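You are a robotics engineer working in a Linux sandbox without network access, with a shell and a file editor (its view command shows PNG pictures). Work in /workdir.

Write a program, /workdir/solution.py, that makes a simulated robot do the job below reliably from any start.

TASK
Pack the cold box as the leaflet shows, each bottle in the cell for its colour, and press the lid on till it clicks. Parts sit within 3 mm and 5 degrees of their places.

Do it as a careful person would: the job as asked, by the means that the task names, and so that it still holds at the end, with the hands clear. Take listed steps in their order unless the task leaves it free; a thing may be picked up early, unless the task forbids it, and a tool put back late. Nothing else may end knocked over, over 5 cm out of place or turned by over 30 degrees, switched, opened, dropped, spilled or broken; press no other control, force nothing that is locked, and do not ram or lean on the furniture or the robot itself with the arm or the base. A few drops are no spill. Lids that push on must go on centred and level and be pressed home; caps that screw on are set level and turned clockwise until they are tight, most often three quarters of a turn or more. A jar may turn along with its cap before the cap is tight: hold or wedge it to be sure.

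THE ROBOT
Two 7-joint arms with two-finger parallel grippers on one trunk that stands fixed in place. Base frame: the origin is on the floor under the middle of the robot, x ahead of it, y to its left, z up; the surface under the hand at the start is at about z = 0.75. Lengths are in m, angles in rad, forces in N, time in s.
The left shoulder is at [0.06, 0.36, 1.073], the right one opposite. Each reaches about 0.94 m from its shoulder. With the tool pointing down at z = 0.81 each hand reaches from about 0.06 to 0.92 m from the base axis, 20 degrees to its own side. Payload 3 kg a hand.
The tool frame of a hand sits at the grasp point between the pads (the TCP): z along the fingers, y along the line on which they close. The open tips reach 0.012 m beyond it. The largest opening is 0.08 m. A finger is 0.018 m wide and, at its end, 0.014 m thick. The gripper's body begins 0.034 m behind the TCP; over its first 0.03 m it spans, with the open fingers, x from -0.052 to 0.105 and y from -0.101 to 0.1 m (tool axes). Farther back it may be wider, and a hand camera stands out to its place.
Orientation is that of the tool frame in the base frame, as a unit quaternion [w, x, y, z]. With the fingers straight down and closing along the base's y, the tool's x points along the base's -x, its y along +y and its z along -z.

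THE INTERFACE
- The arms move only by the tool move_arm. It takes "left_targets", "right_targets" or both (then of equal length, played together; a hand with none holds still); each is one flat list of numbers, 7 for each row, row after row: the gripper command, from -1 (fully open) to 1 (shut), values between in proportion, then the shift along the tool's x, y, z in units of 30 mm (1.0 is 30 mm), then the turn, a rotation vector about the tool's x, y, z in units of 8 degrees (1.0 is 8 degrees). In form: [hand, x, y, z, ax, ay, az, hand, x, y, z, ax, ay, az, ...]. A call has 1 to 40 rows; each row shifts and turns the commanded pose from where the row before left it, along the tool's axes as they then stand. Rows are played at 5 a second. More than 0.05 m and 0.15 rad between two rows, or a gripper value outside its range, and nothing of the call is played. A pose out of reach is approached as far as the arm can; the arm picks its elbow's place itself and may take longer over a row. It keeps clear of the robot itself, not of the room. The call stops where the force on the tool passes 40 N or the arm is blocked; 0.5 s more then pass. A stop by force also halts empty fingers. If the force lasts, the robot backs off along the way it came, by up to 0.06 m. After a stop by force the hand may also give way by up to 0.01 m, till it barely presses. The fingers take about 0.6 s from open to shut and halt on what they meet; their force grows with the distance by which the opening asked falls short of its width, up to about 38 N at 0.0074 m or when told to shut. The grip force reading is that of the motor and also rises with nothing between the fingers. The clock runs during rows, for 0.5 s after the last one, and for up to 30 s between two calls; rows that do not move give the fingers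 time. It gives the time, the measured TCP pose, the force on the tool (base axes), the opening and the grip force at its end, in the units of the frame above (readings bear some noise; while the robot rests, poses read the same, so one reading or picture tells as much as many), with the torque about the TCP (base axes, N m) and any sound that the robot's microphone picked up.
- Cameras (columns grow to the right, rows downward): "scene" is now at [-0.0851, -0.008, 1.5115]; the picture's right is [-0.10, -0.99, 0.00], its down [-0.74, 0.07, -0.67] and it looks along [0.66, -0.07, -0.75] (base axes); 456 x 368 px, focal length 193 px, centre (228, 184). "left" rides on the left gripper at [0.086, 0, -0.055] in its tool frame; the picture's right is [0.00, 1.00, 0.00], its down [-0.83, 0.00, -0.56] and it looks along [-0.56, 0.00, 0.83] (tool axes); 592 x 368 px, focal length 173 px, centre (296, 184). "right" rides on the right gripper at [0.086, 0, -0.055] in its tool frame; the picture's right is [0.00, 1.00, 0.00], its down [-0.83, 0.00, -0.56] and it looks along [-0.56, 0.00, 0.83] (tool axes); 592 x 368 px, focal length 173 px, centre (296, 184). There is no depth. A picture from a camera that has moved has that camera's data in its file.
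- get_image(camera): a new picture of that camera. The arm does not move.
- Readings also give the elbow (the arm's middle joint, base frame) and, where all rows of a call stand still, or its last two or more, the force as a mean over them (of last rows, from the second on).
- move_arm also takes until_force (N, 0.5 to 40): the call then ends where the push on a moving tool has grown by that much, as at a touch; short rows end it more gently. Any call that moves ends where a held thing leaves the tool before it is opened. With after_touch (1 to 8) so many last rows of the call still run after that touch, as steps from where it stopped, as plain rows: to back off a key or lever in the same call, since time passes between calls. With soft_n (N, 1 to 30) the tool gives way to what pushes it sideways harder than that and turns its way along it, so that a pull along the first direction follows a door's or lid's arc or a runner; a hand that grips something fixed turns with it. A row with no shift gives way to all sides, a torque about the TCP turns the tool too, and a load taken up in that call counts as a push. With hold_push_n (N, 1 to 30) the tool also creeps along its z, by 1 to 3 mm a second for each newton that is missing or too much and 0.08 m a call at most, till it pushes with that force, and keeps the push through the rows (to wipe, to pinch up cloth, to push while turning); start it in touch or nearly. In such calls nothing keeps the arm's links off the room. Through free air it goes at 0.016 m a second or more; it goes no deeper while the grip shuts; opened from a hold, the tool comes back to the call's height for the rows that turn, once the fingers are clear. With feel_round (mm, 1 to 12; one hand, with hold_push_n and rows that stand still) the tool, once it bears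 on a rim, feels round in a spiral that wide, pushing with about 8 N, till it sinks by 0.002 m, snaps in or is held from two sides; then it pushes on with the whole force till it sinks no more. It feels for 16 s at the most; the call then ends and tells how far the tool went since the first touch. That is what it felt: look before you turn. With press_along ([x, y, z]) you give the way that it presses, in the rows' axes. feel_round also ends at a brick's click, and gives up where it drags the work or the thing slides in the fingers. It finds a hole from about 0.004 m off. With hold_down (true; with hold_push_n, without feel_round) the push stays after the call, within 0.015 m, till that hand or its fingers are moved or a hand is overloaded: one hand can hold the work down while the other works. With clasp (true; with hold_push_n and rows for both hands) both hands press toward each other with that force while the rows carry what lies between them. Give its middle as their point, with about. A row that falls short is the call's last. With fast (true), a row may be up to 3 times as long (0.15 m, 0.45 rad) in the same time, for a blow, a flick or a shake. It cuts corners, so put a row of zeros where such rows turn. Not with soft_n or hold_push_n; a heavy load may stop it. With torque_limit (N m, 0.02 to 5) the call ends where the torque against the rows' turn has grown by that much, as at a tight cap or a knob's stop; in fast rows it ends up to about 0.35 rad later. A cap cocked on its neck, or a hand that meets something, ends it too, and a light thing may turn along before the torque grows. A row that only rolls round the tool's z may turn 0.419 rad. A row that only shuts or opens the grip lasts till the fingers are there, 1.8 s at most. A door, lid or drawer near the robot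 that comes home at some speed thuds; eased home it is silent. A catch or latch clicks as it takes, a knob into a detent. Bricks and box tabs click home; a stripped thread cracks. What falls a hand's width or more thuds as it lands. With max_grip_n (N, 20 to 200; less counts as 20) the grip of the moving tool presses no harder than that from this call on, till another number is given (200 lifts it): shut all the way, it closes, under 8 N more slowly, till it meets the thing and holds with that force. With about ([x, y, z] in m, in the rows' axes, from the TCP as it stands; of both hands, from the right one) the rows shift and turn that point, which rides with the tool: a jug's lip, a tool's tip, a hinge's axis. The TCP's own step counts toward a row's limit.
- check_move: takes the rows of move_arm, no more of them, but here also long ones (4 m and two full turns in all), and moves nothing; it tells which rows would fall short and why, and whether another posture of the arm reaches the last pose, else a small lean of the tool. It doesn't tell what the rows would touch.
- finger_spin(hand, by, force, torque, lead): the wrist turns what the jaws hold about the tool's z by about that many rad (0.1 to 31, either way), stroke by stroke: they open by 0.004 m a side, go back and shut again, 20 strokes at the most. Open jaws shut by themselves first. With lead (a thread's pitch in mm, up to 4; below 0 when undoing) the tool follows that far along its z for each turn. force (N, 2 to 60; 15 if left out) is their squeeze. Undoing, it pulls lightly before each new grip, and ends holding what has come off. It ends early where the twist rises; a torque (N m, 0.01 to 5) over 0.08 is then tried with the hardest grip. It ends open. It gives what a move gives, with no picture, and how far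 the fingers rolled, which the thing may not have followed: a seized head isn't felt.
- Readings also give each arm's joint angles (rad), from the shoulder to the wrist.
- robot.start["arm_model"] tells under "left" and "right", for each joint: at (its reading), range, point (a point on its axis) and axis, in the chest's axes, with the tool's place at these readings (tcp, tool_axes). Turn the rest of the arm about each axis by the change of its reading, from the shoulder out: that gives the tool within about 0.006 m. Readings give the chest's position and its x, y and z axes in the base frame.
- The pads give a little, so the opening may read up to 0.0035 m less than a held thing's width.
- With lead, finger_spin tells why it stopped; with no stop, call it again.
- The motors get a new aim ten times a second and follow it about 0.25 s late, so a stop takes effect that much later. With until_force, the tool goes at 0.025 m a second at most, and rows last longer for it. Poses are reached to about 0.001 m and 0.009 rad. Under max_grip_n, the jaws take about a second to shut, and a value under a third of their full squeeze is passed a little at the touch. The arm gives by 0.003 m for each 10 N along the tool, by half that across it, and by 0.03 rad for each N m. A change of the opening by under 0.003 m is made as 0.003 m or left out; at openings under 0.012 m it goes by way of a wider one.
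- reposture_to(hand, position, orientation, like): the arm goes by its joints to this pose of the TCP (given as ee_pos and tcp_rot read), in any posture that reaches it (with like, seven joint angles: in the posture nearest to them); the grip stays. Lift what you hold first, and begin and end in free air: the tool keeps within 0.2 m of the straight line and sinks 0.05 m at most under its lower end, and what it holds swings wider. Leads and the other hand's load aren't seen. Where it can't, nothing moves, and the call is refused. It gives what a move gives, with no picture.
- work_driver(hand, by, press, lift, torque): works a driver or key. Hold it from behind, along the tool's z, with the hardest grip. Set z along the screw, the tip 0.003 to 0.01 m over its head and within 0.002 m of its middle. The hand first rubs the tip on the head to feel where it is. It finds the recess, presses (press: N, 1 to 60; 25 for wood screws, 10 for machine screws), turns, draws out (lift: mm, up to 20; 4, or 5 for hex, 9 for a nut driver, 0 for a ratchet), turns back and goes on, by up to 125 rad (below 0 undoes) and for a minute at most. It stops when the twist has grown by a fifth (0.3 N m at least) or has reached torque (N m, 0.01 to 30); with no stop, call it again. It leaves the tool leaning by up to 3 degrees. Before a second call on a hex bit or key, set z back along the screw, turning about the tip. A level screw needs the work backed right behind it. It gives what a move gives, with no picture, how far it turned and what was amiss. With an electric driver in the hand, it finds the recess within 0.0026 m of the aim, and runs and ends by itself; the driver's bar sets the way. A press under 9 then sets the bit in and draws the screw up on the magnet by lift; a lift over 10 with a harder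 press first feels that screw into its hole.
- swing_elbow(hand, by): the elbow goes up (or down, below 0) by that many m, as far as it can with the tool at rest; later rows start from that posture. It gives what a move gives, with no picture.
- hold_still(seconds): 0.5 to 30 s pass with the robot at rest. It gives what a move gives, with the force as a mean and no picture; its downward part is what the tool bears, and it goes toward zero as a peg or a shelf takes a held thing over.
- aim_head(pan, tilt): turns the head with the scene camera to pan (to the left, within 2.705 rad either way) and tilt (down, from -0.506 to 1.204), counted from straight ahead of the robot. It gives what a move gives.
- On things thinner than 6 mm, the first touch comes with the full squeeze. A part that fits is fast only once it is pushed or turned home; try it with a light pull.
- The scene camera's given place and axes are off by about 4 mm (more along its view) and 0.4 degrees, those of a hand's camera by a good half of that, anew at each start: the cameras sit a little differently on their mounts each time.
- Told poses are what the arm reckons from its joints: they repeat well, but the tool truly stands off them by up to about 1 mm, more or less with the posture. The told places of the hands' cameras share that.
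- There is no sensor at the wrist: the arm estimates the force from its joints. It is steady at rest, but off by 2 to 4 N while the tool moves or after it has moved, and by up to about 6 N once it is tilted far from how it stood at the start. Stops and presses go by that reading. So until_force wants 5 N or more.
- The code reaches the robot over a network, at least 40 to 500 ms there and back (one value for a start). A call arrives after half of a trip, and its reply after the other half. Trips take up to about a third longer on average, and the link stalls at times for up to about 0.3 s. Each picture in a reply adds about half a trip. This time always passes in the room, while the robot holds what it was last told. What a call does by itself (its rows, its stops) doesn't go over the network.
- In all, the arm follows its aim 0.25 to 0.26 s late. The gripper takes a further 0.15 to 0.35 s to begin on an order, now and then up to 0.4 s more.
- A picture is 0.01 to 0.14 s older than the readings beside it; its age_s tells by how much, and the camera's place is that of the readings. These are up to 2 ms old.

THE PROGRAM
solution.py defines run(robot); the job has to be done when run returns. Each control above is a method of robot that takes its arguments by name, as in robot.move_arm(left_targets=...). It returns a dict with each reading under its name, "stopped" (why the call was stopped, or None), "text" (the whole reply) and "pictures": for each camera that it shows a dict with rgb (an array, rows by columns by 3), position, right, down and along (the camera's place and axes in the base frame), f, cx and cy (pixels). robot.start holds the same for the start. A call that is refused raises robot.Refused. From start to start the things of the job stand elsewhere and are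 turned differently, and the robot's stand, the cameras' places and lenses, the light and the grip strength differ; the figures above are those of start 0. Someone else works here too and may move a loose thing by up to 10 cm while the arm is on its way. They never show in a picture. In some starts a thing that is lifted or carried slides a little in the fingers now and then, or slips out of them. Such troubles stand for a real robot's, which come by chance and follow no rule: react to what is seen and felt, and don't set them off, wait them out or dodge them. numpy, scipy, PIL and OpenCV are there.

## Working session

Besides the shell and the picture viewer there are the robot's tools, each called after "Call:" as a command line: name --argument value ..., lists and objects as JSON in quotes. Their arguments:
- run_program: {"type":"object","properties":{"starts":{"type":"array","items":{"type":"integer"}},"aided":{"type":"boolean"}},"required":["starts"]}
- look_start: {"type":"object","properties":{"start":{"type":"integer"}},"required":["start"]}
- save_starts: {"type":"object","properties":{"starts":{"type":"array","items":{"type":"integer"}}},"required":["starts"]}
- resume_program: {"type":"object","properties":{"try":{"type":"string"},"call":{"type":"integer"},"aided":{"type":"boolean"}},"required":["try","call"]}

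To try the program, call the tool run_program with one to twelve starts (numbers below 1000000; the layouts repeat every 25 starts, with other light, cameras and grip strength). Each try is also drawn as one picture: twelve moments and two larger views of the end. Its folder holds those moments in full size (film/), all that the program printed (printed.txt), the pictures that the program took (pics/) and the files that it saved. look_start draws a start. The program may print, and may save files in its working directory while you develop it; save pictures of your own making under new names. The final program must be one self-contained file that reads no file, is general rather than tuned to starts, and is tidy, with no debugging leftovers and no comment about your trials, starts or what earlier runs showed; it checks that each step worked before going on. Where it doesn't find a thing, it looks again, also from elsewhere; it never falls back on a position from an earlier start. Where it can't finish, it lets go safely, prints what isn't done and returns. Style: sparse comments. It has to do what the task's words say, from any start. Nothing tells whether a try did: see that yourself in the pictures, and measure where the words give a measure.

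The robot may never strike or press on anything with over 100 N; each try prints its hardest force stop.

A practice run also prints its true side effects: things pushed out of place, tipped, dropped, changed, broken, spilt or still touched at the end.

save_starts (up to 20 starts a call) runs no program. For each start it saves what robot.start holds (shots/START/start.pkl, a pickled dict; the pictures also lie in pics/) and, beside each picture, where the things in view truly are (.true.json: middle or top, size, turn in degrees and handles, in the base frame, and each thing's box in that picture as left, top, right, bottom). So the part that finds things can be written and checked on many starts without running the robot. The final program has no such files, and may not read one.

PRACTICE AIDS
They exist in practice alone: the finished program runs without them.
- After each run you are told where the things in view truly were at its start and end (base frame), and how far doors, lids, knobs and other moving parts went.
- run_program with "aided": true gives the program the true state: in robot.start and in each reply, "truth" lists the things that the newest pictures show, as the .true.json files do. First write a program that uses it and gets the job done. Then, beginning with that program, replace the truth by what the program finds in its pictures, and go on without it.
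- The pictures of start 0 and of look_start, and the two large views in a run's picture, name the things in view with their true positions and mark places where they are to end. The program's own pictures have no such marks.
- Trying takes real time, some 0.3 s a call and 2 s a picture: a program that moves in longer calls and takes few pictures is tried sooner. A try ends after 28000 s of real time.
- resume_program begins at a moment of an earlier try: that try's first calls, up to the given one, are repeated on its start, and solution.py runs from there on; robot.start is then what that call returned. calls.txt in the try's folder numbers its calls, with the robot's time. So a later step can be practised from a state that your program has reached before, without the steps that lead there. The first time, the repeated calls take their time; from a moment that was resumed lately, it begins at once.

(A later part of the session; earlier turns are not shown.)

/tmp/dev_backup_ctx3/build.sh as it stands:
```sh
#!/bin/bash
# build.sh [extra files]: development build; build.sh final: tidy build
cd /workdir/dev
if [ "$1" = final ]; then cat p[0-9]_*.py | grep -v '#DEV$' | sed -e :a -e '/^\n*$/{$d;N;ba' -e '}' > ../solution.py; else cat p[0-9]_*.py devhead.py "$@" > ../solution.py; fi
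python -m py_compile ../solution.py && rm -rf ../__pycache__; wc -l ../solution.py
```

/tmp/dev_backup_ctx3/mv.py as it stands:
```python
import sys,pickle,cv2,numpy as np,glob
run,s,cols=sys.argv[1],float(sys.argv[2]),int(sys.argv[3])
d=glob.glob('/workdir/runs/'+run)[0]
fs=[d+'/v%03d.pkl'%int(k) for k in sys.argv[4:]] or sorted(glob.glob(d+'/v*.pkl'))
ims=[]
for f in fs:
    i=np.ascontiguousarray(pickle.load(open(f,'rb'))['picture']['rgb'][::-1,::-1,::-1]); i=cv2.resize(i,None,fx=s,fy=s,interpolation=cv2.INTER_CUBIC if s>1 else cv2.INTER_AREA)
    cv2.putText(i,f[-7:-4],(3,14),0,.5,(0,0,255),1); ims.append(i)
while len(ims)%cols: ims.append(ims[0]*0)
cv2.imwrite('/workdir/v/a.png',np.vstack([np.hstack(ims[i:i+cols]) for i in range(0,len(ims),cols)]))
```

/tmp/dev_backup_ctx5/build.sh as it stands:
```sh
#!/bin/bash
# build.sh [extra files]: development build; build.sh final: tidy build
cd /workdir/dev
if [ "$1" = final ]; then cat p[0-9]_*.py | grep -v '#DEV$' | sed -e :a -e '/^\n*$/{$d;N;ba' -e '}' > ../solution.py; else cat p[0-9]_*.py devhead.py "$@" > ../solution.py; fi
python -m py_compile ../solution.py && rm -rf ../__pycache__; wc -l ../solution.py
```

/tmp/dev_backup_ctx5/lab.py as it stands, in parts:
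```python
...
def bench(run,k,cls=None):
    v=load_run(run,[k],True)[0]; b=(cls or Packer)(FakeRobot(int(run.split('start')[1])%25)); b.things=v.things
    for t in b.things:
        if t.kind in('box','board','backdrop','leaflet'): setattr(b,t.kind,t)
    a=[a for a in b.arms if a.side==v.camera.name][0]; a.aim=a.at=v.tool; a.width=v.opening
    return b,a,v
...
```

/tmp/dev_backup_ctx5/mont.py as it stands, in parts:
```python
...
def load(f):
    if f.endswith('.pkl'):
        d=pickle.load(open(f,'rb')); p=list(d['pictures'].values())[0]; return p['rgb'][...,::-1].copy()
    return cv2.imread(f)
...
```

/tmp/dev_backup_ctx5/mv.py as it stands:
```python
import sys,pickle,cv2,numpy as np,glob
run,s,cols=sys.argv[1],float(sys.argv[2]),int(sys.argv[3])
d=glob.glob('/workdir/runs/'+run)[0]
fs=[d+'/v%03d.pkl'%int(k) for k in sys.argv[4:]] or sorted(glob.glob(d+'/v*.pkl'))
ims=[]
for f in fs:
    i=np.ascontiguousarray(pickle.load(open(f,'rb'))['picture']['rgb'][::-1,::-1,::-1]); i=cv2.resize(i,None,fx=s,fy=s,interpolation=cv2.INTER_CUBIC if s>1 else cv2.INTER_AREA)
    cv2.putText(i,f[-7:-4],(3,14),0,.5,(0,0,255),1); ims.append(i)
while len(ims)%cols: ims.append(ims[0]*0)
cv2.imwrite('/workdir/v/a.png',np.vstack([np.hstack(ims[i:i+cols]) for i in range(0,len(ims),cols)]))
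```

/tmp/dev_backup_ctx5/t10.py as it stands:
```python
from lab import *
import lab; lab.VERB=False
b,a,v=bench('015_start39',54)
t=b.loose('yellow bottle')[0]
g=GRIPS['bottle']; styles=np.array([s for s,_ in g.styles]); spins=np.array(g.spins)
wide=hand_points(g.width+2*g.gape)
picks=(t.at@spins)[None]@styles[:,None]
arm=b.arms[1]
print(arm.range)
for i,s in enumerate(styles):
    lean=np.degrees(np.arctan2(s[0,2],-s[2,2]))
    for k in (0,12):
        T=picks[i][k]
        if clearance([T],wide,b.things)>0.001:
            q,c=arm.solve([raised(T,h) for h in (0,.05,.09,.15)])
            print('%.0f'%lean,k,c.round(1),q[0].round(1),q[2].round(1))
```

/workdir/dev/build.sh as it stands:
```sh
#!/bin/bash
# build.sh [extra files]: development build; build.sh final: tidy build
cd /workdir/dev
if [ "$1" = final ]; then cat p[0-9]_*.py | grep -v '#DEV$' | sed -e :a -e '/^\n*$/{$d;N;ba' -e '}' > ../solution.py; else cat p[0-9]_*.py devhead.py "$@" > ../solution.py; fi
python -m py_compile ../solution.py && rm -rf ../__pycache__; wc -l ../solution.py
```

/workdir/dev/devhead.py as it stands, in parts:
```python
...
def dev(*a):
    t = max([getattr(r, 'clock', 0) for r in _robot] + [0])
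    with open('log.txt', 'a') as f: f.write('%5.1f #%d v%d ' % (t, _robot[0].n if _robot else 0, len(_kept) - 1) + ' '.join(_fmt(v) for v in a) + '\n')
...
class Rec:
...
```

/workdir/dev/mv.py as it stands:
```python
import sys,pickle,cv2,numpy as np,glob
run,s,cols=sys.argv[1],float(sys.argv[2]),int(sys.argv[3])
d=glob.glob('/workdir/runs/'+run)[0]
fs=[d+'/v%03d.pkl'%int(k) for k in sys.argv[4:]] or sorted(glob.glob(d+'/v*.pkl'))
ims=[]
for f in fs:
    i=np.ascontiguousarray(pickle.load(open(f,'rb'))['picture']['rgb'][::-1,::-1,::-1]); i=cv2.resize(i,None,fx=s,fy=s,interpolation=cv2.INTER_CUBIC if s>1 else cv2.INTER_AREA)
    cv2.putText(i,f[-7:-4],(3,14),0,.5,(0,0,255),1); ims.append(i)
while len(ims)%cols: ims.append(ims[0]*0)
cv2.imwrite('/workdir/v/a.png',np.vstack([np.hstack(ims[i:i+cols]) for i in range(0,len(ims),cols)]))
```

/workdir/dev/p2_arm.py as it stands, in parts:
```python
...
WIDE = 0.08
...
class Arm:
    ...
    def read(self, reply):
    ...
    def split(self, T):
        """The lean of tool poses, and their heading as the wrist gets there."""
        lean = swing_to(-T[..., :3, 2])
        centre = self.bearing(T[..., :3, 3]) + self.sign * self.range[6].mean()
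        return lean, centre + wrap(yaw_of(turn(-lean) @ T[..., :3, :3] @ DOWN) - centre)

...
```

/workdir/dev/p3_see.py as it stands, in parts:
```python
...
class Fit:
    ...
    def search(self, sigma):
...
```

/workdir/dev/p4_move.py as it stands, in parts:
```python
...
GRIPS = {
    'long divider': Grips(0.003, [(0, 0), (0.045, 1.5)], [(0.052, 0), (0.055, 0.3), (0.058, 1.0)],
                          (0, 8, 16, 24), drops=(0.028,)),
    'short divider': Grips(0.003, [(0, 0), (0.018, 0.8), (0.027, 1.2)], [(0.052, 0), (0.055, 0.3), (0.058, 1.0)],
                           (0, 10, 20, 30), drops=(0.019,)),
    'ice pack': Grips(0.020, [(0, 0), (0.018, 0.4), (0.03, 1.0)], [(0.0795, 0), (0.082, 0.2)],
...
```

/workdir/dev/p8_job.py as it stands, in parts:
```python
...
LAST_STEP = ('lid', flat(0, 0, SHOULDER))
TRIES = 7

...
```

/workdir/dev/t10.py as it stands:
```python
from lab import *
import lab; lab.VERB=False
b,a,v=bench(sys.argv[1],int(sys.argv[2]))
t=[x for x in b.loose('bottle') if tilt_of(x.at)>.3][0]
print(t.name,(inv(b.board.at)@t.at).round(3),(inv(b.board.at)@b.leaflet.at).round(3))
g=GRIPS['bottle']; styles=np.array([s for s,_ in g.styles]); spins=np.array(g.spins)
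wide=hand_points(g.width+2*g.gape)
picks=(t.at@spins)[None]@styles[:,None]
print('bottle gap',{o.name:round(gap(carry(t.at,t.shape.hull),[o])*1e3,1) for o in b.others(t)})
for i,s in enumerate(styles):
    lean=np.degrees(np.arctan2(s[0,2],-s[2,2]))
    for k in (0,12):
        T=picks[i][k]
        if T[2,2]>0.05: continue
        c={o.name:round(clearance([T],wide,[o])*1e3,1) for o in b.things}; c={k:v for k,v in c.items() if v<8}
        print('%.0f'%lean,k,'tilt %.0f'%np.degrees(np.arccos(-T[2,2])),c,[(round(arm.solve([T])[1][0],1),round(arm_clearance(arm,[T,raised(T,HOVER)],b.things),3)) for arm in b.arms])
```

```bash
cd /workdir/dev; python mv.py 025_start32 1.1 2 82 83 84 85; python t10.py 025_start32 85 2>&1 | cut -c1-170 | head -40
```

```text
green bottle [[ 0.004 -0.232 -0.973  0.309]
 [-0.001 -0.973  0.232  0.131]
 [-1.     0.    -0.004  0.011]
 [ 0.     0.     0.     1.   ]] [[ 1.     0.004  0.002  0.354]
 [-0.004  0.996 -0.086  0.257]
 [-0.002  0.086  0.996 -0.006]
 [ 0.     0.     0.     1.   ]]
bottle gap {'box': np.float64(50.0), 'board': np.float64(-1.6), 'backdrop': np.float64(50.0), 'long divider': np.float64(50.0), 'short divider': np.float64(50.0), 'ice pa
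0 0 tilt 90 {'box': np.float64(1.5), 'board': np.float64(-32.8), 'backdrop': np.float64(-26.7), 'leaflet': np.float64(-17.5)} [(np.float64(inf), -1), (np.float64(inf), -1
0 12 tilt 90 {'box': np.float64(1.5), 'board': np.float64(-42.4), 'backdrop': np.float64(-26.7), 'leaflet': np.float64(-17.5)} [(np.float64(inf), -1), (np.float64(inf), -
12 0 tilt 78 {'box': np.float64(-0.4), 'board': np.float64(-23.0), 'backdrop': np.float64(-26.1), 'leaflet': np.float64(-17.0)} [(np.float64(inf), -1), (np.float64(inf), 
-12 12 tilt 78 {'box': np.float64(-0.4), 'board': np.float64(-44.5), 'backdrop': np.float64(-26.1), 'leaflet': np.float64(-17.0)} [(np.float64(inf), -1), (np.float64(inf)
24 0 tilt 66 {'box': np.float64(0.5), 'board': np.float64(-11.6), 'backdrop': np.float64(-28.8), 'leaflet': np.float64(-21.0)} [(np.float64(inf), -1), (np.float64(inf), -
-24 12 tilt 66 {'box': np.float64(0.5), 'board': np.float64(-45.5), 'backdrop': np.float64(-28.8), 'leaflet': np.float64(-21.0)} [(np.float64(inf), -1), (np.float64(inf),
36 0 tilt 54 {'box': np.float64(-0.5), 'board': np.float64(1.3), 'backdrop': np.float64(-21.8), 'leaflet': np.float64(-19.9)} [(np.float64(inf), -1), (np.float64(inf), -1
36 0 tilt 54 {'box': np.float64(0.2), 'board': np.float64(3.6), 'backdrop': np.float64(-25.0), 'leaflet': np.float64(-20.9)} [(np.float64(inf), -1), (np.float64(inf), -1)
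36 0 tilt 54 {'box': np.float64(-0.5), 'board': np.float64(5.4), 'backdrop': np.float64(-27.4), 'leaflet': np.float64(-21.6)} [(np.float64(inf), -1), (np.float64(inf), -1
-36 12 tilt 54 {'box': np.float64(-0.5), 'board': np.float64(-44.6), 'backdrop': np.float64(-21.8), 'leaflet': np.float64(-19.9)} [(np.float64(inf), -1), (np.float64(inf)
-36 12 tilt 54 {'box': np.float64(0.2), 'board': np.float64(-42.3), 'backdrop': np.float64(-25.0), 'leaflet': np.float64(-20.9)} [(np.float64(inf), -1), (np.float64(inf),
-36 12 tilt 54 {'box': np.float64(-0.5), 'board': np.float64(-40.6), 'backdrop': np.float64(-27.4), 'leaflet': np.float64(-21.6)} [(np.float64(inf), -1), (np.float64(inf)
45 0 tilt 45 {'box': np.float64(1.4), 'board': np.float64(4.7), 'backdrop': np.float64(-13.2), 'leaflet': np.float64(-20.3)} [(np.float64(inf), -1), (np.float64(0.3), np.
45 0 tilt 45 {'box': np.float64(2.0), 'board': np.float64(7.5), 'backdrop': np.float64(-16.0), 'leaflet': np.float64(-21.2)} [(np.float64(inf), -1), (np.float64(0.3), np.
45 0 tilt 45 {'box': np.float64(0.2), 'backdrop': np.float64(-18.1), 'leaflet': np.float64(-21.9)} [(np.float64(inf), -1), (np.float64(0.4), np.float64(-0.093))]
-45 12 tilt 45 {'box': np.float64(1.4), 'board': np.float64(-29.7), 'backdrop': np.float64(-20.4), 'leaflet': np.float64(-20.3)} [(np.float64(inf), -1), (np.float64(0.9),
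-45 12 tilt 45 {'box': np.float64(2.0), 'board': np.float64(-26.9), 'backdrop': np.float64(-23.2), 'leaflet': np.float64(-21.2)} [(np.float64(inf), -1), (np.float64(1.0),
-45 12 tilt 45 {'box': np.float64(0.2), 'board': np.float64(-24.8), 'backdrop': np.float64(-24.7), 'leaflet': np.float64(-21.9)} [(np.float64(inf), -1), (np.float64(1.1),
54 0 tilt 36 {'box': np.float64(-0.1), 'board': np.float64(4.5), 'backdrop': np.float64(-6.8), 'leaflet': np.float64(-21.2)} [(np.float64(inf), -1), (np.float64(0.0), np.
54 0 tilt 36 {'box': np.float64(0.5), 'board': np.float64(7.7), 'backdrop': np.float64(-7.8), 'leaflet': np.float64(-19.6)} [(np.float64(inf), -1), (np.float64(0.0), np.f
54 0 tilt 36 {'box': np.float64(0.9), 'backdrop': np.float64(-8.2), 'leaflet': np.float64(-20.3)} [(np.float64(inf), -1), (np.float64(0.0), np.float64(-0.087))]
-54 12 tilt 36 {'box': np.float64(-0.1), 'board': np.float64(-13.5), 'backdrop': np.float64(-22.2), 'leaflet': np.float64(-21.2)} [(np.float64(inf), -1), (np.float64(0.6)
-54 12 tilt 36 {'box': np.float64(0.5), 'board': np.float64(-10.3), 'backdrop': np.float64(-24.5), 'leaflet': np.float64(-19.6)} [(np.float64(inf), -1), (np.float64(0.6),
-54 12 tilt 36 {'box': np.float64(0.9), 'board': np.float64(-7.9), 'backdrop': np.float64(-26.2), 'leaflet': np.float64(-20.3)} [(np.float64(inf), -1), (np.float64(0.6), 
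63 0 tilt 27 {'box': np.float64(4.4), 'board': np.float64(4.7), 'backdrop': np.float64(6.9), 'leaflet': np.float64(-20.2)} [(np.float64(inf), -1), (np.float64(0.0), np.fl
63 0 tilt 27 {'box': np.float64(2.6), 'backdrop': np.float64(5.1), 'leaflet': np.float64(-21.0)} [(np.float64(inf), -1), (np.float64(0.0), np.float64(-0.059))]
63 0 tilt 27 {'box': np.float64(1.3), 'backdrop': np.float64(3.8), 'leaflet': np.float64(-21.5)} [(np.float64(inf), -1), (np.float64(0.0), np.float64(-0.06))]
-63 12 tilt 27 {'box': np.float64(4.4), 'board': np.float64(3.5), 'backdrop': np.float64(-28.1), 'leaflet': np.float64(-20.2)} [(np.float64(inf), -1), (np.float64(0.6), n
-63 12 tilt 27 {'box': np.float64(2.6), 'board': np.float64(7.0), 'backdrop': np.float64(-29.6), 'leaflet': np.float64(-21.0)} [(np.float64(inf), -1), (np.float64(0.6), n
-63 12 tilt 27 {'box': np.float64(1.3), 'backdrop': np.float64(-30.9), 'leaflet': np.float64(-21.5)} [(np.float64(inf), -1), (np.float64(0.6), np.float64(-0.061))]
72 0 tilt 18 {'board': np.float64(5.3), 'leaflet': np.float64(-17.6)} [(np.float64(inf), -1), (np.float64(0.0), np.float64(-0.025))]
72 0 tilt 18 {'leaflet': np.float64(-15.4)} [(np.float64(inf), -1), (np.float64(0.0), np.float64(-0.026))]
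```

View /workdir/v/a.png

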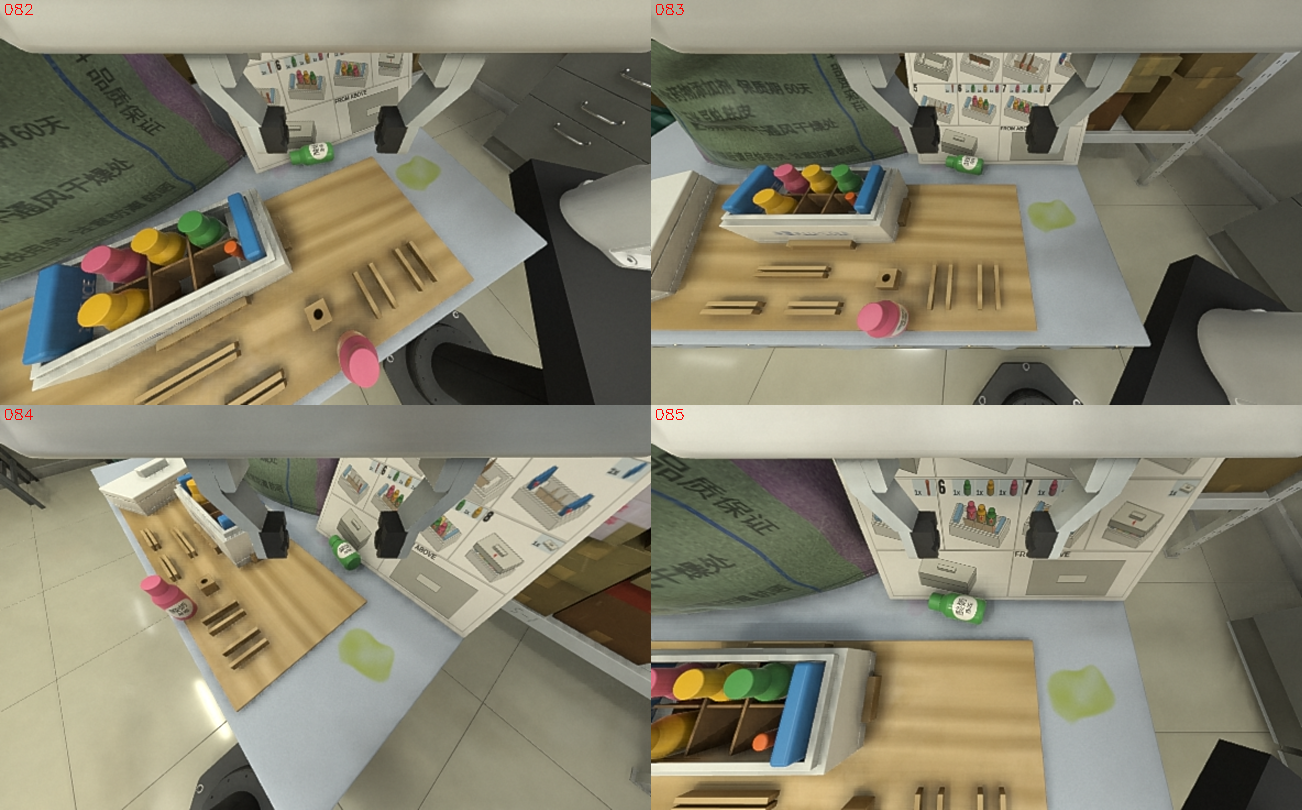

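```bash
cd /workdir/dev; cat > t22.py <<'EOF'
import glob,re,sys
for d in sorted(glob.glob('/workdir/runs/'+sys.argv[1])):
    try: L=open(d+'/log.txt').read().split('\n')
    except: continue
    for i,l in enumerate(L):
        if ' STOP ' in l and 'left the tool' in l:
            pl=[x for x in L[:i] if ' PLAN ' in x or ' STAGE ' in x]; sh=[x for x in L[:i] if ' shut ' in x]
            if not pl or not sh: continue
            m=re.search(r'(PLAN|STAGE) (.*?) (left|right).*from (\[.*?\])',pl[-1])
            if not m: continue
            nx=[x for x in L[i:] if (' PLAN ' in x or ' STAGE ' in x) and m[2] in x or 'SCOOP' in x]
            n=re.search(r'from (\[.*?\]) tilt (\S+)',nx[0]) if nx else None
            print(d[-11:],m[2],'dt %.1f'%(float(l.split()[0])-float(sh[-1].split()[0])),re.search(r'row \d+',l)[0],m[4],'->',n.groups() if n else None)
EOF
python t22.py '0[123]*'
```

```text
015_start25 ice pack dt 1.4 row 4 [315.0 -147.0 0.0] -> None
015_start34 green bottle dt 1.8 row 4 [385.5 -152.7 -0.1] -> None
021_start25 pink bottle dt 2.6 row 3 [375.3 81.9 0.9] -> ('[274.7 -37.3 0.2]', '0.196')
021_start25 yellow bottle dt 11.5 row 20 [299.5 104.5 4.4] -> ('[297.0 109.9 -8.8]', '0.525')
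021_start25 green bottle dt 2.5 row 4 [186.3 21.6 0.2] -> ('[179.5 5.6 0.7]', '0.143')
021_start25 green bottle dt 2.9 row 5 [178.1 4.2 0.4] -> ('[174.0 -11.7 0.6]', '0.666')
021_start25 green bottle dt 1.3 row 4 [174.0 -11.7 0.6] -> ('[173.1 -14.0 0.4]', '0.354')
021_start34 lid dt 5.2 row 12 [-311.2 -92.8 0.1] -> ('[-64.9 -151.6 9.0]', '3.83')
025_start32 green bottle dt 3.0 row 5 [338.6 65.1 -0.1] -> None
025_start33 ice pack dt 2.9 row 4 [315.0 -147.0 0.0] -> ('[315.1 -145.7 0.2]', '0.299')
025_start36 ice pack dt 3.1 row 4 [235.0 -147.0 -0.0] -> ('[235.3 -146.0 0.1]', '0.148')
033_start27 pink bottle dt 3.3 row 5 [271.3 69.6 0.4] -> ('[270.5 68.8 -0.2]', '0.267')
033_start27 green bottle dt 6.2 row 20 [370.0 72.2 0.0] -> ('[373.6 -195.2 1.0]', '0.389')
033_start33 pink bottle dt 3.9 row 8 [294.4 30.6 0.3] -> ('[212.5 28.2 -0.2]', '0.398')
033_start33 green bottle dt 2.4 row 1 [287.5 -58.1 -0.3] -> ('[286.3 -70.1 -0.4]', '0.411')
033_start33 yellow bottle dt 1.5 row 4 [204.0 94.8 4.4] -> ('[201.3 104.9 3.0]', '45.4')
033_start34 green bottle dt 1.7 row 4 [385.8 -152.6 0.2] -> ('[385.0 -152.2 -0.1]', '0.382')
033_start34 yellow bottle dt 3.4 row 5 [421.5 -71.1 12.8] -> ('[444.9 -69.1 13.1]', '90.7')
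033_start36 ice pack dt 1.7 row 4 [315.0 -147.0 0.0] -> ('[315.7 -146.1 0.3]', '0.208')
```

```bash
cd /workdir/dev; cat > slip.py <<'EOF'

# ---- development only: made-up slips
import random as _rnd
_S = dict(load=None, left=None, rng=None, counts={})
_ga = Rec.__getattr__
def _slipping(s, k):
    g = _ga(s, k)
    if k != 'move_arm': return g
    def h(**kw):
        if _S['rng'] is None: _S['rng'] = _rnd.Random(str(s.start['left_ee_pos']) + str(s.start['pictures']['scene']['f']) + SEED)
        side = 'left' if 'left_targets' in kw else 'right'
        arm = [a for a in s.bench.arms if a.side == side][0]; rows = kw[side + '_targets']; n = len(rows) // 7
        if arm.load is None: _S['load'] = None
        elif arm.load is not _S['load']:
            _S['load'] = arm.load; key = (arm.load.kind, len(s.bench.to_do)); r = _S['rng']
            _S['left'] = r.choice([2, 3, 4, 5, 6, 7, 8, 9, 10, 12, 14, 17]) if r.random() < ODDS.get(arm.load.kind, 0) and _S['counts'].get(key, 0) < 1 else None
            if _S['left']: _S['counts'][key] = 1
        if arm.load is None or not _S['left'] or len(kw) > 1: return g(**kw)
        if _S['left'] > n: _S['left'] -= n; return g(**kw)
        m, _S['left'] = _S['left'], None
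        rows = (rows + [1.0] + [0.0] * 6 + [1.0] + [0.0] * 6 + [1.0] + [0.0] * 6)[:7 * (m + 2)]
        for j in range(m - 1, m + 2): rows[7 * j] = 1 - 2 * (GRIPS[arm.load.kind].width + 0.005) / WIDE
        g(**{side + '_targets': rows[:280]})
        out = g(**{side + '_targets': ([1.0] + [0.0] * 6) * 4})
        out['stopped'] = 'made-up: the held thing left the tool'; dev('STOP row %d' % m, out['stopped'])
        return out
    return h
Rec.__getattr__ = _slipping
ODDS = {'bottle': 0.6, 'ice pack': 0.3, 'lid': 0.5}
SEED = 'a'
EOF
sed -i 's/^TRIES = 7/TRIES = 10/' p8_job.py; ./build.sh slip.py
```

```text
2227 ../solution.py
```

Call:
run_program --starts '[50,51,52,54,55,56,57,60,61,62]' --aided true

```text
start 50: the program ran to its end; ended at 954 s after 434 calls; force stops 0; side effects: none; picture: runs/036_start50/film.png
truly, at the start (base frame, m): long divider middle [0.672, 0.148, 0.787], turned -135.0 degrees; short divider middle [0.679, 0.233, 0.787], turned -135.0 degrees; short divider middle [0.587, 0.141, 0.787], turned -135.0 degrees; ice pack middle [0.469, -0.023, 0.802], turned -135.0 degrees; ice pack middle [0.412, -0.08, 0.802], turned -135.0 degrees; pink yoghurt bottle middle [0.531, -0.285, 0.805], turned 46.0 degrees; yellow yoghurt bottle middle [0.392, -0.272, 0.771], turned -47.0 degrees; green yoghurt bottle middle [0.621, -0.109, 0.805], turned -3.0 degrees; yellow yoghurt bottle middle [0.62, -0.27, 0.796], turned -132.0 degrees; green yoghurt bottle middle [0.417, -0.336, 0.796], turned 30.0 degrees; pink yoghurt bottle middle [0.518, -0.129, 0.805], turned -135.0 degrees; temperature logger middle [0.54, 0.033, 0.803], turned -135.0 degrees; cold box lid middle [0.953, 0.33, 0.795], turned 4.0 degrees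; cold box leaflet middle [0.659, -0.373, 0.883], turned -135.0 degrees; packing board middle [0.695, 0.083, 0.767], turned -135.0 degrees; cold box middle [0.739, 0.039, 0.801], turned -135.0 degrees
truly, at the end (base frame, m): long divider middle [0.738, 0.04, 0.803], turned -135.0 degrees; short divider middle [0.755, 0.057, 0.803], turned 135.0 degrees; short divider middle [0.721, 0.022, 0.803], turned 135.0 degrees; ice pack middle [0.814, 0.115, 0.818], turned -135.0 degrees; ice pack middle [0.662, -0.035, 0.818], turned -135.0 degrees; pink yoghurt bottle middle [0.551, -0.33, 0.794], turned 100.0 degrees; yellow yoghurt bottle middle [0.758, 0.021, 0.821], turned 93.0 degrees; green yoghurt bottle middle [0.723, -0.014, 0.821], turned -3.0 degrees; yellow yoghurt bottle middle [0.698, -0.141, 0.777], turned -73.0 degrees; green yoghurt bottle middle [0.751, 0.226, 0.805], turned 75.0 degrees; pink yoghurt bottle middle [0.792, 0.057, 0.821], turned -75.0 degrees; temperature logger middle [0.659, -0.002, 0.819], turned -135.0 degrees; cold box lid middle [0.953, 0.33, 0.795], turned 4.0 degrees; cold box leaflet middle [0.66, -0.374, 0.883], turned -135.0 degrees
Trying again: the left hand did not get through (made-up: the held thing left the tool).
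Trying again: the right hand did not get through (made-up: the held thing left the tool).
Trying again: no grip on the yellow bottle.
Trying again: no grip on the yellow bottle.
Trying again: no grip on the yellow bottle.
Trying again: no grip on the yellow bottle.
Trying again: no grip on the yellow bottle.
Trying again: no grip on the yellow bottle.
Trying again: no grip on the yellow bottle.
Trying again: no grip on the yellow bottle.
Trying again: no grip on the yellow bottle.
Stopped: no grip on the yellow bottle. Not done: yellow bottle, green bottle, pink bottle, lid.

start 51: the program ran to its end; ended at 934 s after 423 calls; force stops 0; side effects: none; picture: runs/036_start51/film.png
truly, at the start (base frame, m): long divider middle [0.421, 0.48, 0.787], turned -90.0 degrees; short divider middle [0.365, 0.545, 0.787], turned -90.0 degrees; short divider middle [0.365, 0.415, 0.787], turned -90.0 degrees; ice pack middle [0.398, 0.215, 0.802], turned -90.0 degrees; ice pack middle [0.398, 0.135, 0.802], turned -90.0 degrees; pink yoghurt bottle middle [0.603, 0.009, 0.796], turned -171.0 degrees; yellow yoghurt bottle middle [0.569, 0.172, 0.805], turned 2.0 degrees; green yoghurt bottle middle [0.493, 0.198, 0.805], turned -84.0 degrees; yellow yoghurt bottle middle [0.586, 0.25, 0.805], turned -90.0 degrees; green yoghurt bottle middle [0.586, 0.1, 0.805], turned -90.0 degrees; pink yoghurt bottle middle [0.419, 0.062, 0.805], turned 99.0 degrees; temperature logger middle [0.408, 0.305, 0.803], turned -90.0 degrees; cold box lid middle [0.468, 0.782, 0.795], turned 94.0 degrees; packing board middle [0.483, 0.45, 0.767], turned -90.0 degrees; cold box middle [0.545, 0.45, 0.801], turned -90.0 degrees; cold box leaflet middle [0.78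, 0.102, 0.883], turned -90.0 degrees
truly, at the end (base frame, m): long divider middle [0.544, 0.45, 0.803], turned -90.0 degrees; short divider middle [0.544, 0.475, 0.803], turned -180.0 degrees; short divider middle [0.545, 0.426, 0.803], turned -178.0 degrees; ice pack middle [0.545, 0.342, 0.818], turned 90.0 degrees; pink yoghurt bottle middle [0.571, 0.5, 0.821], turned -126.0 degrees; yellow yoghurt bottle middle [0.527, 0.401, 0.849], turned 69.0 degrees; green yoghurt bottle middle [0.573, 0.404, 0.821], turned -30.0 degrees; yellow yoghurt bottle middle [0.572, 0.45, 0.821], turned -30.0 degrees; green yoghurt bottle middle [0.666, 0.28, 0.771], turned 171.0 degrees; pink yoghurt bottle middle [0.419, 0.062, 0.805], turned 99.0 degrees; temperature logger middle [0.516, 0.363, 0.819], turned -171.0 degrees; cold box middle [0.544, 0.449, 0.801], turned -90.0 degrees; packing board middle [0.483, 0.45, 0.767], turned -90.0 degrees
Trying again: the left hand did not get through (made-up: the held thing left the tool).
Trying again: the left hand did not get through (made-up: the held thing left the tool).
Trying again: the left hand did not get through (made-up: the held thing left the tool).
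Trying again: no grip on the yellow bottle.
Trying again: no grip on the yellow bottle.
Trying again: no grip on the yellow bottle.
Trying again: no grip on the yellow bottle.
Trying again: no grip on the yellow bottle.
Trying again: no grip on the yellow bottle.
Trying again: no grip on the yellow bottle.
Trying again: no grip on the yellow bottle.
Stopped: no grip on the yellow bottle. Not done: yellow bottle, green bottle, pink bottle, lid.

start 52: the program ran to its end; ended at 1281 s after 589 calls; force stops 0; side effects: none; picture: runs/036_start52/film.png
truly, at the start (base frame, m): long divider middle [0.743, 0.148, 0.787], turned -135.0 degrees; short divider middle [0.749, 0.233, 0.787], turned -135.0 degrees; short divider middle [0.658, 0.142, 0.787], turned -135.0 degrees; ice pack middle [0.54, -0.023, 0.802], turned -135.0 degrees; ice pack middle [0.483, -0.08, 0.802], turned -135.0 degrees; pink yoghurt bottle middle [0.667, -0.201, 0.805], turned 78.0 degrees; yellow yoghurt bottle middle [0.586, -0.136, 0.805], turned -133.0 degrees; green yoghurt bottle middle [0.408, -0.087, 0.805], turned 170.0 degrees; yellow yoghurt bottle middle [0.734, -0.148, 0.805], turned 36.0 degrees; green yoghurt bottle middle [0.599, -0.274, 0.805], turned -135.0 degrees; pink yoghurt bottle middle [0.624, -0.059, 0.805], turned 39.0 degrees; temperature logger middle [0.61, 0.033, 0.803], turned -135.0 degrees; cold box lid middle [0.964, 0.318, 0.795], turned -95.0 degrees; cold box leaflet middle [0.736, -0.375, 0.883], turned -135.0 degrees; cold box middle [0.81, 0.039, 0.801], turned -135.0 degrees; packing board middle [0.766, 0.083, 0.767], turned -135.0 degrees
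truly, at the end (base frame, m): long divider middle [0.81, 0.041, 0.803], turned -135.0 degrees; short divider middle [0.827, 0.058, 0.803], turned 135.0 degrees; short divider middle [0.792, 0.023, 0.803], turned 135.0 degrees; ice pack middle [0.735, -0.036, 0.818], turned -135.0 degrees; ice pack middle [0.885, 0.116, 0.818], turned 45.0 degrees; pink yoghurt bottle middle [0.795, -0.151, 0.771], turned -26.0 degrees; yellow yoghurt bottle middle [0.83, 0.021, 0.821], turned -82.0 degrees; green yoghurt bottle middle [0.793, 0.058, 0.821], turned -145.0 degrees; yellow yoghurt bottle middle [0.826, 0.095, 0.821], turned 51.0 degrees; green yoghurt bottle middle [0.793, -0.014, 0.821], turned 150.0 degrees; pink yoghurt bottle middle [0.864, 0.058, 0.821], turned 10.0 degrees; temperature logger middle [0.73, -0.001, 0.819], turned -120.0 degrees; cold box lid middle [0.964, 0.318, 0.795], turned -95.0 degrees
Trying again: the ice pack did not come up.
Trying again: the left hand did not get through (made-up: the held thing left the tool).
Trying again: the left hand did not get through (made-up: the held thing left the tool).
Trying again: the yellow bottle did not come up.
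Trying again: the left hand did not get through (stopped in row 4 (left hand): the held thing left the tool; the commanded pose is now the measured one).
Trying again: the green bottle did not come up.
Trying again: the yellow bottle did not come up.
Trying again: no grip on the pink bottle.
Trying again: no grip on the pink bottle.
Trying again: no grip on the pink bottle.
Trying again: no grip on the pink bottle.
Trying again: no grip on the pink bottle.
Trying again: no grip on the pink bottle.
Trying again: no grip on the pink bottle.
Trying again: no grip on the pink bottle.
Trying again: no grip on the pink bottle.
Stopped: no grip on the pink bottle. Not done: pink bottle, lid.

start 54: the program ran to its end; ended at 1206 s after 450 calls; force stops 0; side effects: cold bottle5 on the floor; cold bottle5 was dropped, not set down; cold ice0 was dropped, not set down; cold bottle0 was dropped, not set down; picture: runs/036_start54/film.png
truly, at the start (base frame, m): long divider middle [0.371, 0.53, 0.787], turned -90.0 degrees; short divider middle [0.315, 0.595, 0.787], turned -90.0 degrees; short divider middle [0.315, 0.465, 0.787], turned -90.0 degrees; ice pack middle [0.348, 0.265, 0.802], turned -90.0 degrees; ice pack middle [0.348, 0.185, 0.802], turned -90.0 degrees; pink yoghurt bottle middle [0.569, 0.236, 0.805], turned 55.0 degrees; yellow yoghurt bottle middle [0.455, 0.043, 0.771], turned 178.0 degrees; green yoghurt bottle middle [0.397, 0.047, 0.771], turned 2.0 degrees; yellow yoghurt bottle middle [0.536, 0.3, 0.805], turned -90.0 degrees; green yoghurt bottle middle [0.544, 0.041, 0.771], turned -1.0 degrees; pink yoghurt bottle middle [0.289, 0.125, 0.805], turned 95.0 degrees; temperature logger middle [0.358, 0.355,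 0.803], turned -90.0 degrees; cold box lid middle [0.447, 0.816, 0.795], turned 171.0 degrees; cold box middle [0.495, 0.5, 0.801], turned -90.0 degrees; packing board middle [0.433, 0.5, 0.767], turned -90.0 degrees; woven sack middle [0.792, 0.605, 1.122]
truly, at the end (base frame, m): long divider middle [0.495, 0.501, 0.803], turned -90.0 degrees; short divider middle [0.494, 0.525, 0.803], turned 180.0 degrees; short divider middle [0.495, 0.476, 0.803], turned -180.0 degrees; ice pack middle [0.494, 0.394, 0.818], turned -90.0 degrees; ice pack middle [0.495, 0.608, 0.818], turned -90.0 degrees; pink yoghurt bottle middle [0.518, 0.554, 0.821], turned 101.0 degrees; yellow yoghurt bottle middle [0.455, 0.043, 0.771], turned 178.0 degrees; green yoghurt bottle middle [0.397, 0.047, 0.771], turned 2.0 degrees; yellow yoghurt bottle middle [0.536, 0.3, 0.805], turned -90.0 degrees; green yoghurt bottle middle [0.544, 0.041, 0.771], turned -1.0 degrees; pink yoghurt bottle middle [0.11, 0.365, 0.021], turned 172.0 degrees; temperature logger middle [0.468, 0.414, 0.819], turned -180.0 degrees; cold box lid middle [0.447, 0.816, 0.795], turned 171.0 degrees; cold box middle [0.494, 0.501, 0.801], turned -90.0 degrees; packing board middle [0.433, 0.5, 0.767], turned -90.0 degrees; woven sack middle [0.792, 0.605, 1.122]
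Trying again: the left hand did not get through (made-up: the held thing left the tool).
Trying again: the left hand did not get through (made-up: the held thing left the tool).
Trying again: the left hand did not get through (out of reach).
Trying again: the left hand did not get through (out of reach).
Trying again: the pink bottle is not where it was.
Trying again: no grip on the pink bottle.
Trying again: no grip on the pink bottle.
Trying again: no grip on the pink bottle.
Trying again: no grip on the pink bottle.
Trying again: no grip on the pink bottle.
Stopped: no grip on the pink bottle. Not done: pink bottle, yellow bottle, green bottle, yellow bottle, green bottle, pink bottle, lid.

start 55: the program ran to its end; ended at 1135 s after 526 calls; force stops 0; side effects: none; picture: runs/036_start55/film.png
truly, at the start (base frame, m): long divider middle [0.672, 0.219, 0.787], turned -135.0 degrees; short divider middle [0.679, 0.304, 0.787], turned -135.0 degrees; short divider middle [0.587, 0.212, 0.787], turned -135.0 degrees; ice pack middle [0.469, 0.047, 0.802], turned -135.0 degrees; ice pack middle [0.412, -0.009, 0.802], turned -135.0 degrees; pink yoghurt bottle middle [0.573, -0.114, 0.805], turned -135.0 degrees; yellow yoghurt bottle middle [0.449, -0.148, 0.805], turned -171.0 degrees; green yoghurt bottle middle [0.491, 0.151, 0.805], turned 46.0 degrees; yellow yoghurt bottle middle [0.668, -0.153, 0.796], turned -128.0 degrees; green yoghurt bottle middle [0.495, -0.243, 0.796], turned -128.0 degrees; pink yoghurt bottle middle [0.518, -0.059, 0.805], turned -135.0 degrees; temperature logger middle [0.539, 0.104, 0.803], turned -135.0 degrees; cold box lid middle [0.96, 0.338, 0.795], turned -123.0 degrees; cold box leaflet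 middle [0.659, -0.303, 0.883], turned -135.0 degrees; packing board middle [0.695, 0.154, 0.767], turned -135.0 degrees; cold box middle [0.739, 0.11, 0.801], turned -135.0 degrees
truly, at the end (base frame, m): cold box lid middle [0.74, 0.11, 0.869], turned 45.0 degrees
Trying again: the long divider stands 48 mm too high.
Trying again: the left hand did not get through (made-up: the held thing left the tool).
Trying again: the left hand did not get through (made-up: the held thing left the tool).
Trying again: the left hand did not get through (made-up: the held thing left the tool).
Trying again: the left hand did not get through (made-up: the held thing left the tool).
Trying again: the left hand did not get through (made-up: the held thing left the tool).
Trying again: the left hand did not get through (made-up: the held thing left the tool).
The box is packed and shut.

start 56: the program ran to its end; ended at 1028 s after 514 calls; force stops 0; side effects: none; picture: runs/036_start56/film.png
truly, at the start (base frame, m): long divider middle [0.708, 0.042, 0.787], turned -135.0 degrees; short divider middle [0.714, 0.127, 0.787], turned -135.0 degrees; short divider middle [0.622, 0.035, 0.787], turned -135.0 degrees; ice pack middle [0.504, -0.129, 0.802], turned -135.0 degrees; ice pack middle [0.448, -0.186, 0.802], turned -135.0 degrees; pink yoghurt bottle middle [0.609, -0.291, 0.805], turned -135.0 degrees; yellow yoghurt bottle middle [0.457, -0.286, 0.805], turned 127.0 degrees; green yoghurt bottle middle [0.614, -0.16, 0.805], turned 169.0 degrees; yellow yoghurt bottle middle [0.662, -0.237, 0.805], turned -135.0 degrees; green yoghurt bottle middle [0.707, -0.337, 0.793], turned -133.0 degrees; pink yoghurt bottle middle [0.559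, -0.244, 0.805], turned -17.0 degrees; temperature logger middle [0.575, -0.073, 0.803], turned -135.0 degrees; cold box lid middle [0.921, 0.168, 0.795], turned -45.0 degrees; cold box leaflet middle [0.702, -0.494, 0.883], turned -135.0 degrees; packing board middle [0.73, -0.023, 0.767], turned -135.0 degrees; cold box middle [0.774, -0.067, 0.801], turned -135.0 degrees
truly, at the end (base frame, m): cold box lid middle [0.775, -0.068, 0.869], turned -135.0 degrees; cold box leaflet middle [0.702, -0.494, 0.883], turned -135.0 degrees
Trying again: the right hand did not get through (made-up: the held thing left the tool).
Trying again: the right hand did not get through (made-up: the held thing left the tool).
Trying again: the right hand did not get through (made-up: the held thing left the tool).
Trying again: the left hand did not get through (made-up: the held thing left the tool).
Trying again: the right hand did not get through (made-up: the held thing left the tool).
Trying again: the right hand did not get through (made-up: the held thing left the tool).
Trying again: the lid did not come up.
The box is packed and shut.

start 57: the program ran to its end; ended at 920 s after 421 calls; force stops 0; side effects: none; picture: runs/036_start57/film.png
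truly, at the start (base frame, m): long divider middle [0.672, 0.077, 0.787], turned -135.0 degrees; short divider middle [0.679, 0.163, 0.787], turned -135.0 degrees; short divider middle [0.587, 0.071, 0.787], turned -135.0 degrees; ice pack middle [0.469, -0.094, 0.802], turned -135.0 degrees; ice pack middle [0.412, -0.151, 0.802], turned -135.0 degrees; pink yoghurt bottle middle [0.612, -0.278, 0.805], turned 122.0 degrees; yellow yoghurt bottle middle [0.587, -0.014, 0.805], turned 33.0 degrees; green yoghurt bottle middle [0.568, -0.122, 0.805], turned -29.0 degrees; yellow yoghurt bottle middle [0.46, -0.436, 0.796], turned -153.0 degrees; green yoghurt bottle middle [0.546, -0.317, 0.805], turned -102.0 degrees; pink yoghurt bottle middle [0.482, -0.012, 0.805], turned 46.0 degrees; temperature logger middle [0.54, -0.037, 0.803], turned -135.0 degrees; cold box lid middle [0.931, 0.252, 0.795], turned -20.0 degrees; cold box leaflet middle [0.67, -0.46, 0.883], turned -136.0 degrees; packing board middle [0.695, 0.012, 0.767], turned -135.0 degrees; cold box middle [0.739, -0.032, 0.801], turned -135.0 degrees
truly, at the end (base frame, m): long divider middle [0.739, -0.03, 0.803], turned -135.0 degrees; short divider middle [0.721, -0.048, 0.803], turned 135.0 degrees; short divider middle [0.757, -0.012, 0.803], turned 142.0 degrees; ice pack middle [0.663, -0.105, 0.818], turned -135.0 degrees; ice pack middle [0.814, 0.045, 0.818], turned -135.0 degrees; pink yoghurt bottle middle [0.653, -0.309, 0.788], turned 107.0 degrees; yellow yoghurt bottle middle [0.759, -0.042, 0.821], turned 39.0 degrees; green yoghurt bottle middle [0.568, -0.122, 0.805], turned -29.0 degrees; yellow yoghurt bottle middle [0.456, -0.434, 0.796], turned -153.0 degrees; green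 yoghurt bottle middle [0.546, -0.317, 0.805], turned -102.0 degrees; pink yoghurt bottle middle [0.795, -0.012, 0.821], turned -59.0 degrees; temperature logger middle [0.66, -0.072, 0.819], turned -120.0 degrees; cold box lid middle [0.931, 0.252, 0.795], turned -20.0 degrees; cold box leaflet middle [0.67, -0.46, 0.883], turned -136.0 degrees
Trying again: the ice pack did not come up.
Trying again: the right hand did not get through (made-up: the held thing left the tool).
Trying again: the right hand did not get through (made-up: the held thing left the tool).
Trying again: the right hand did not get through (out of reach).
Trying again: the right hand did not get through (out of reach).
Trying again: the right hand did not get through (out of reach).
Trying again: the right hand did not get through (out of reach).
Trying again: the right hand did not get through (out of reach).
Trying again: the right hand did not get through (out of reach).
Trying again: the right hand did not get through (out of reach).
Trying again: the right hand did not get through (out of reach).
Stopped: the right hand did not get through (out of reach). Not done: yellow bottle, green bottle, yellow bottle, green bottle, pink bottle, lid.

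start 60: the program ran to its end; ended at 1218 s after 623 calls; force stops 0; side effects: none; picture: runs/036_start60/film.png
truly, at the start (base frame, m): long divider middle [0.521, 0.18, 0.787], turned -90.0 degrees; short divider middle [0.465, 0.245, 0.787], turned -90.0 degrees; short divider middle [0.465, 0.115, 0.787], turned -90.0 degrees; ice pack middle [0.498, -0.085, 0.802], turned -90.0 degrees; ice pack middle [0.498, -0.165, 0.802], turned -90.0 degrees; pink yoghurt bottle middle [0.686, -0.125, 0.805], turned -90.0 degrees; yellow yoghurt bottle middle [0.455, -0.319, 0.771], turned -179.0 degrees; green yoghurt bottle middle [0.608, -0.05, 0.805], turned -90.0 degrees; yellow yoghurt bottle middle [0.686, -0.05, 0.805], turned -90.0 degrees; green yoghurt bottle middle [0.701, -0.33, 0.796], turned 42.0 degrees; pink yoghurt bottle middle [0.661, -0.209, 0.805], turned -179.0 degrees; temperature logger middle [0.508, 0.005, 0.803], turned -90.0 degrees; cold box lid middle [0.639, 0.458, 0.795], turned 104.0 degrees; cold box middle [0.645, 0.15, 0.801], turned -90.0 degrees; packing board middle [0.583, 0.15, 0.767], turned -90.0 degrees; woven sack middle [0.942, 0.255, 1.122]
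truly, at the end (base frame, m): cold box lid middle [0.646, 0.149, 0.869], turned 90.0 degrees
Trying again: the ice pack did not come up.
Trying again: the left hand did not get through (made-up: the held thing left the tool).
Trying again: the left hand did not get through (made-up: the held thing left the tool).
Trying again: the yellow bottle did not come up.
Trying again: the green bottle did not come up.
Trying again: the green bottle did not come up.
Trying again: the right hand did not get through (made-up: the held thing left the tool).
Trying again: no grip on the pink bottle.
Trying again: no grip on the pink bottle.
Trying again: no grip on the pink bottle.
Trying again: no grip on the pink bottle.
Trying again: no grip on the pink bottle.
Trying again: no grip on the pink bottle.
Trying again: no grip on the pink bottle.
The box is packed and shut.

start 61: the program ran to its end; ended at 1180 s after 596 calls; force stops 0; side effects: none; picture: runs/036_start61/film.png
truly, at the start (base frame, m): long divider middle [0.708, 0.113, 0.787], turned -135.0 degrees; short divider middle [0.714, 0.198, 0.787], turned -135.0 degrees; short divider middle [0.622, 0.106, 0.787], turned -135.0 degrees; ice pack middle [0.504, -0.059, 0.802], turned -135.0 degrees; ice pack middle [0.448, -0.115, 0.802], turned -135.0 degrees; pink yoghurt bottle middle [0.605, -0.247, 0.805], turned -172.0 degrees; yellow yoghurt bottle middle [0.366, -0.137, 0.805], turned -17.0 degrees; green yoghurt bottle middle [0.6, -0.126, 0.805], turned -33.0 degrees; yellow yoghurt bottle middle [0.662, -0.167, 0.805], turned -135.0 degrees; green yoghurt bottle middle [0.532, -0.353, 0.796], turned -70.0 degrees; pink yoghurt bottle middle [0.566, -0.18, 0.805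], turned 130.0 degrees; temperature logger middle [0.575, -0.002, 0.803], turned -135.0 degrees; cold box lid middle [0.955, 0.274, 0.795], turned 66.0 degrees; cold box leaflet middle [0.694, -0.408, 0.883], turned -135.0 degrees
truly, at the end (base frame, m): ice pack middle [0.699, -0.074, 0.818], turned -135.0 degrees; ice pack middle [0.851, 0.077, 0.818], turned 45.0 degrees; pink yoghurt bottle middle [0.829, 0.02, 0.821], turned -172.0 degrees; yellow yoghurt bottle middle [0.792, -0.016, 0.821], turned 102.0 degrees; green yoghurt bottle middle [0.758, -0.052, 0.821], turned -33.0 degrees; yellow yoghurt bottle middle [0.793, 0.056, 0.821], turned 39.0 degrees; green yoghurt bottle middle [0.757, 0.021, 0.821], turned -70.0 degrees; pink yoghurt bottle middle [0.721, -0.017, 0.821], turned 113.0 degrees; cold box lid middle [0.893, 0.241, 0.795], turned -51.0 degrees; cold box leaflet middle [0.694, -0.408, 0.883], turned -135.0 degrees
Trying again: the ice pack did not come up.
Trying again: the right hand did not get through (made-up: the held thing left the tool).
Trying again: the right hand did not get through (made-up: the held thing left the tool).
Trying again: the right hand did not get through (made-up: the held thing left the tool).
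Trying again: the green bottle did not come up.
Trying again: the right hand did not get through (made-up: the held thing left the tool).
Trying again: the left hand did not get through (made-up: the held thing left the tool).
Trying again: the lid is not where it was.
Trying again: the fingers missed the lid.
Trying again: the lid is not where it was.
Trying again: the fingers missed the lid.
Trying again: the fingers missed the lid.
Trying again: the fingers missed the lid.
Trying again: the fingers missed the lid.
Trying again: the fingers did not get down to the lid.
Stopped: the fingers missed the lid. Not done: lid.

start 62: the program ran to its end; ended at 923 s after 454 calls; force stops 0; side effects: none; picture: runs/036_start62/film.png
truly, at the start (base frame, m): long divider middle [0.672, 0.219, 0.787], turned -135.0 degrees; short divider middle [0.679, 0.304, 0.787], turned -135.0 degrees; short divider middle [0.587, 0.212, 0.787], turned -135.0 degrees; ice pack middle [0.469, 0.047, 0.802], turned -135.0 degrees; ice pack middle [0.412, -0.009, 0.802], turned -135.0 degrees; pink yoghurt bottle middle [0.601, -0.138, 0.805], turned 2.0 degrees; yellow yoghurt bottle middle [0.435, -0.117, 0.805], turned -62.0 degrees; green yoghurt bottle middle [0.525, -0.055, 0.805], turned -27.0 degrees; yellow yoghurt bottle middle [0.642, -0.062, 0.805], turned 12.0 degrees; green yoghurt bottle middle [0.516, -0.186, 0.805], turned -103.0 degrees; pink yoghurt bottle middle [0.353, -0.029, 0.805], turned 143.0 degrees; temperature logger middle [0.539, 0.104, 0.803], turned -135.0 degrees; cold box lid middle [0.909, 0.378, 0.795], turned -33.0 degrees; cold box leaflet middle [0.656, -0.3, 0.883], turned -135.0 degrees; packing board middle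 [0.695, 0.154, 0.767], turned -135.0 degrees
truly, at the end (base frame, m): cold box lid middle [0.739, 0.108, 0.869], turned 45.0 degrees
Trying again: the left hand did not get through (made-up: the held thing left the tool).
Trying again: the yellow bottle did not come up.
Trying again: the left hand did not get through (made-up: the held thing left the tool).
Trying again: the left hand did not get through (made-up: the held thing left the tool).
Trying again: the left hand did not get through (made-up: the held thing left the tool).
Trying again: the left hand did not get through (made-up: the held thing left the tool).
The box is packed and shut.
```

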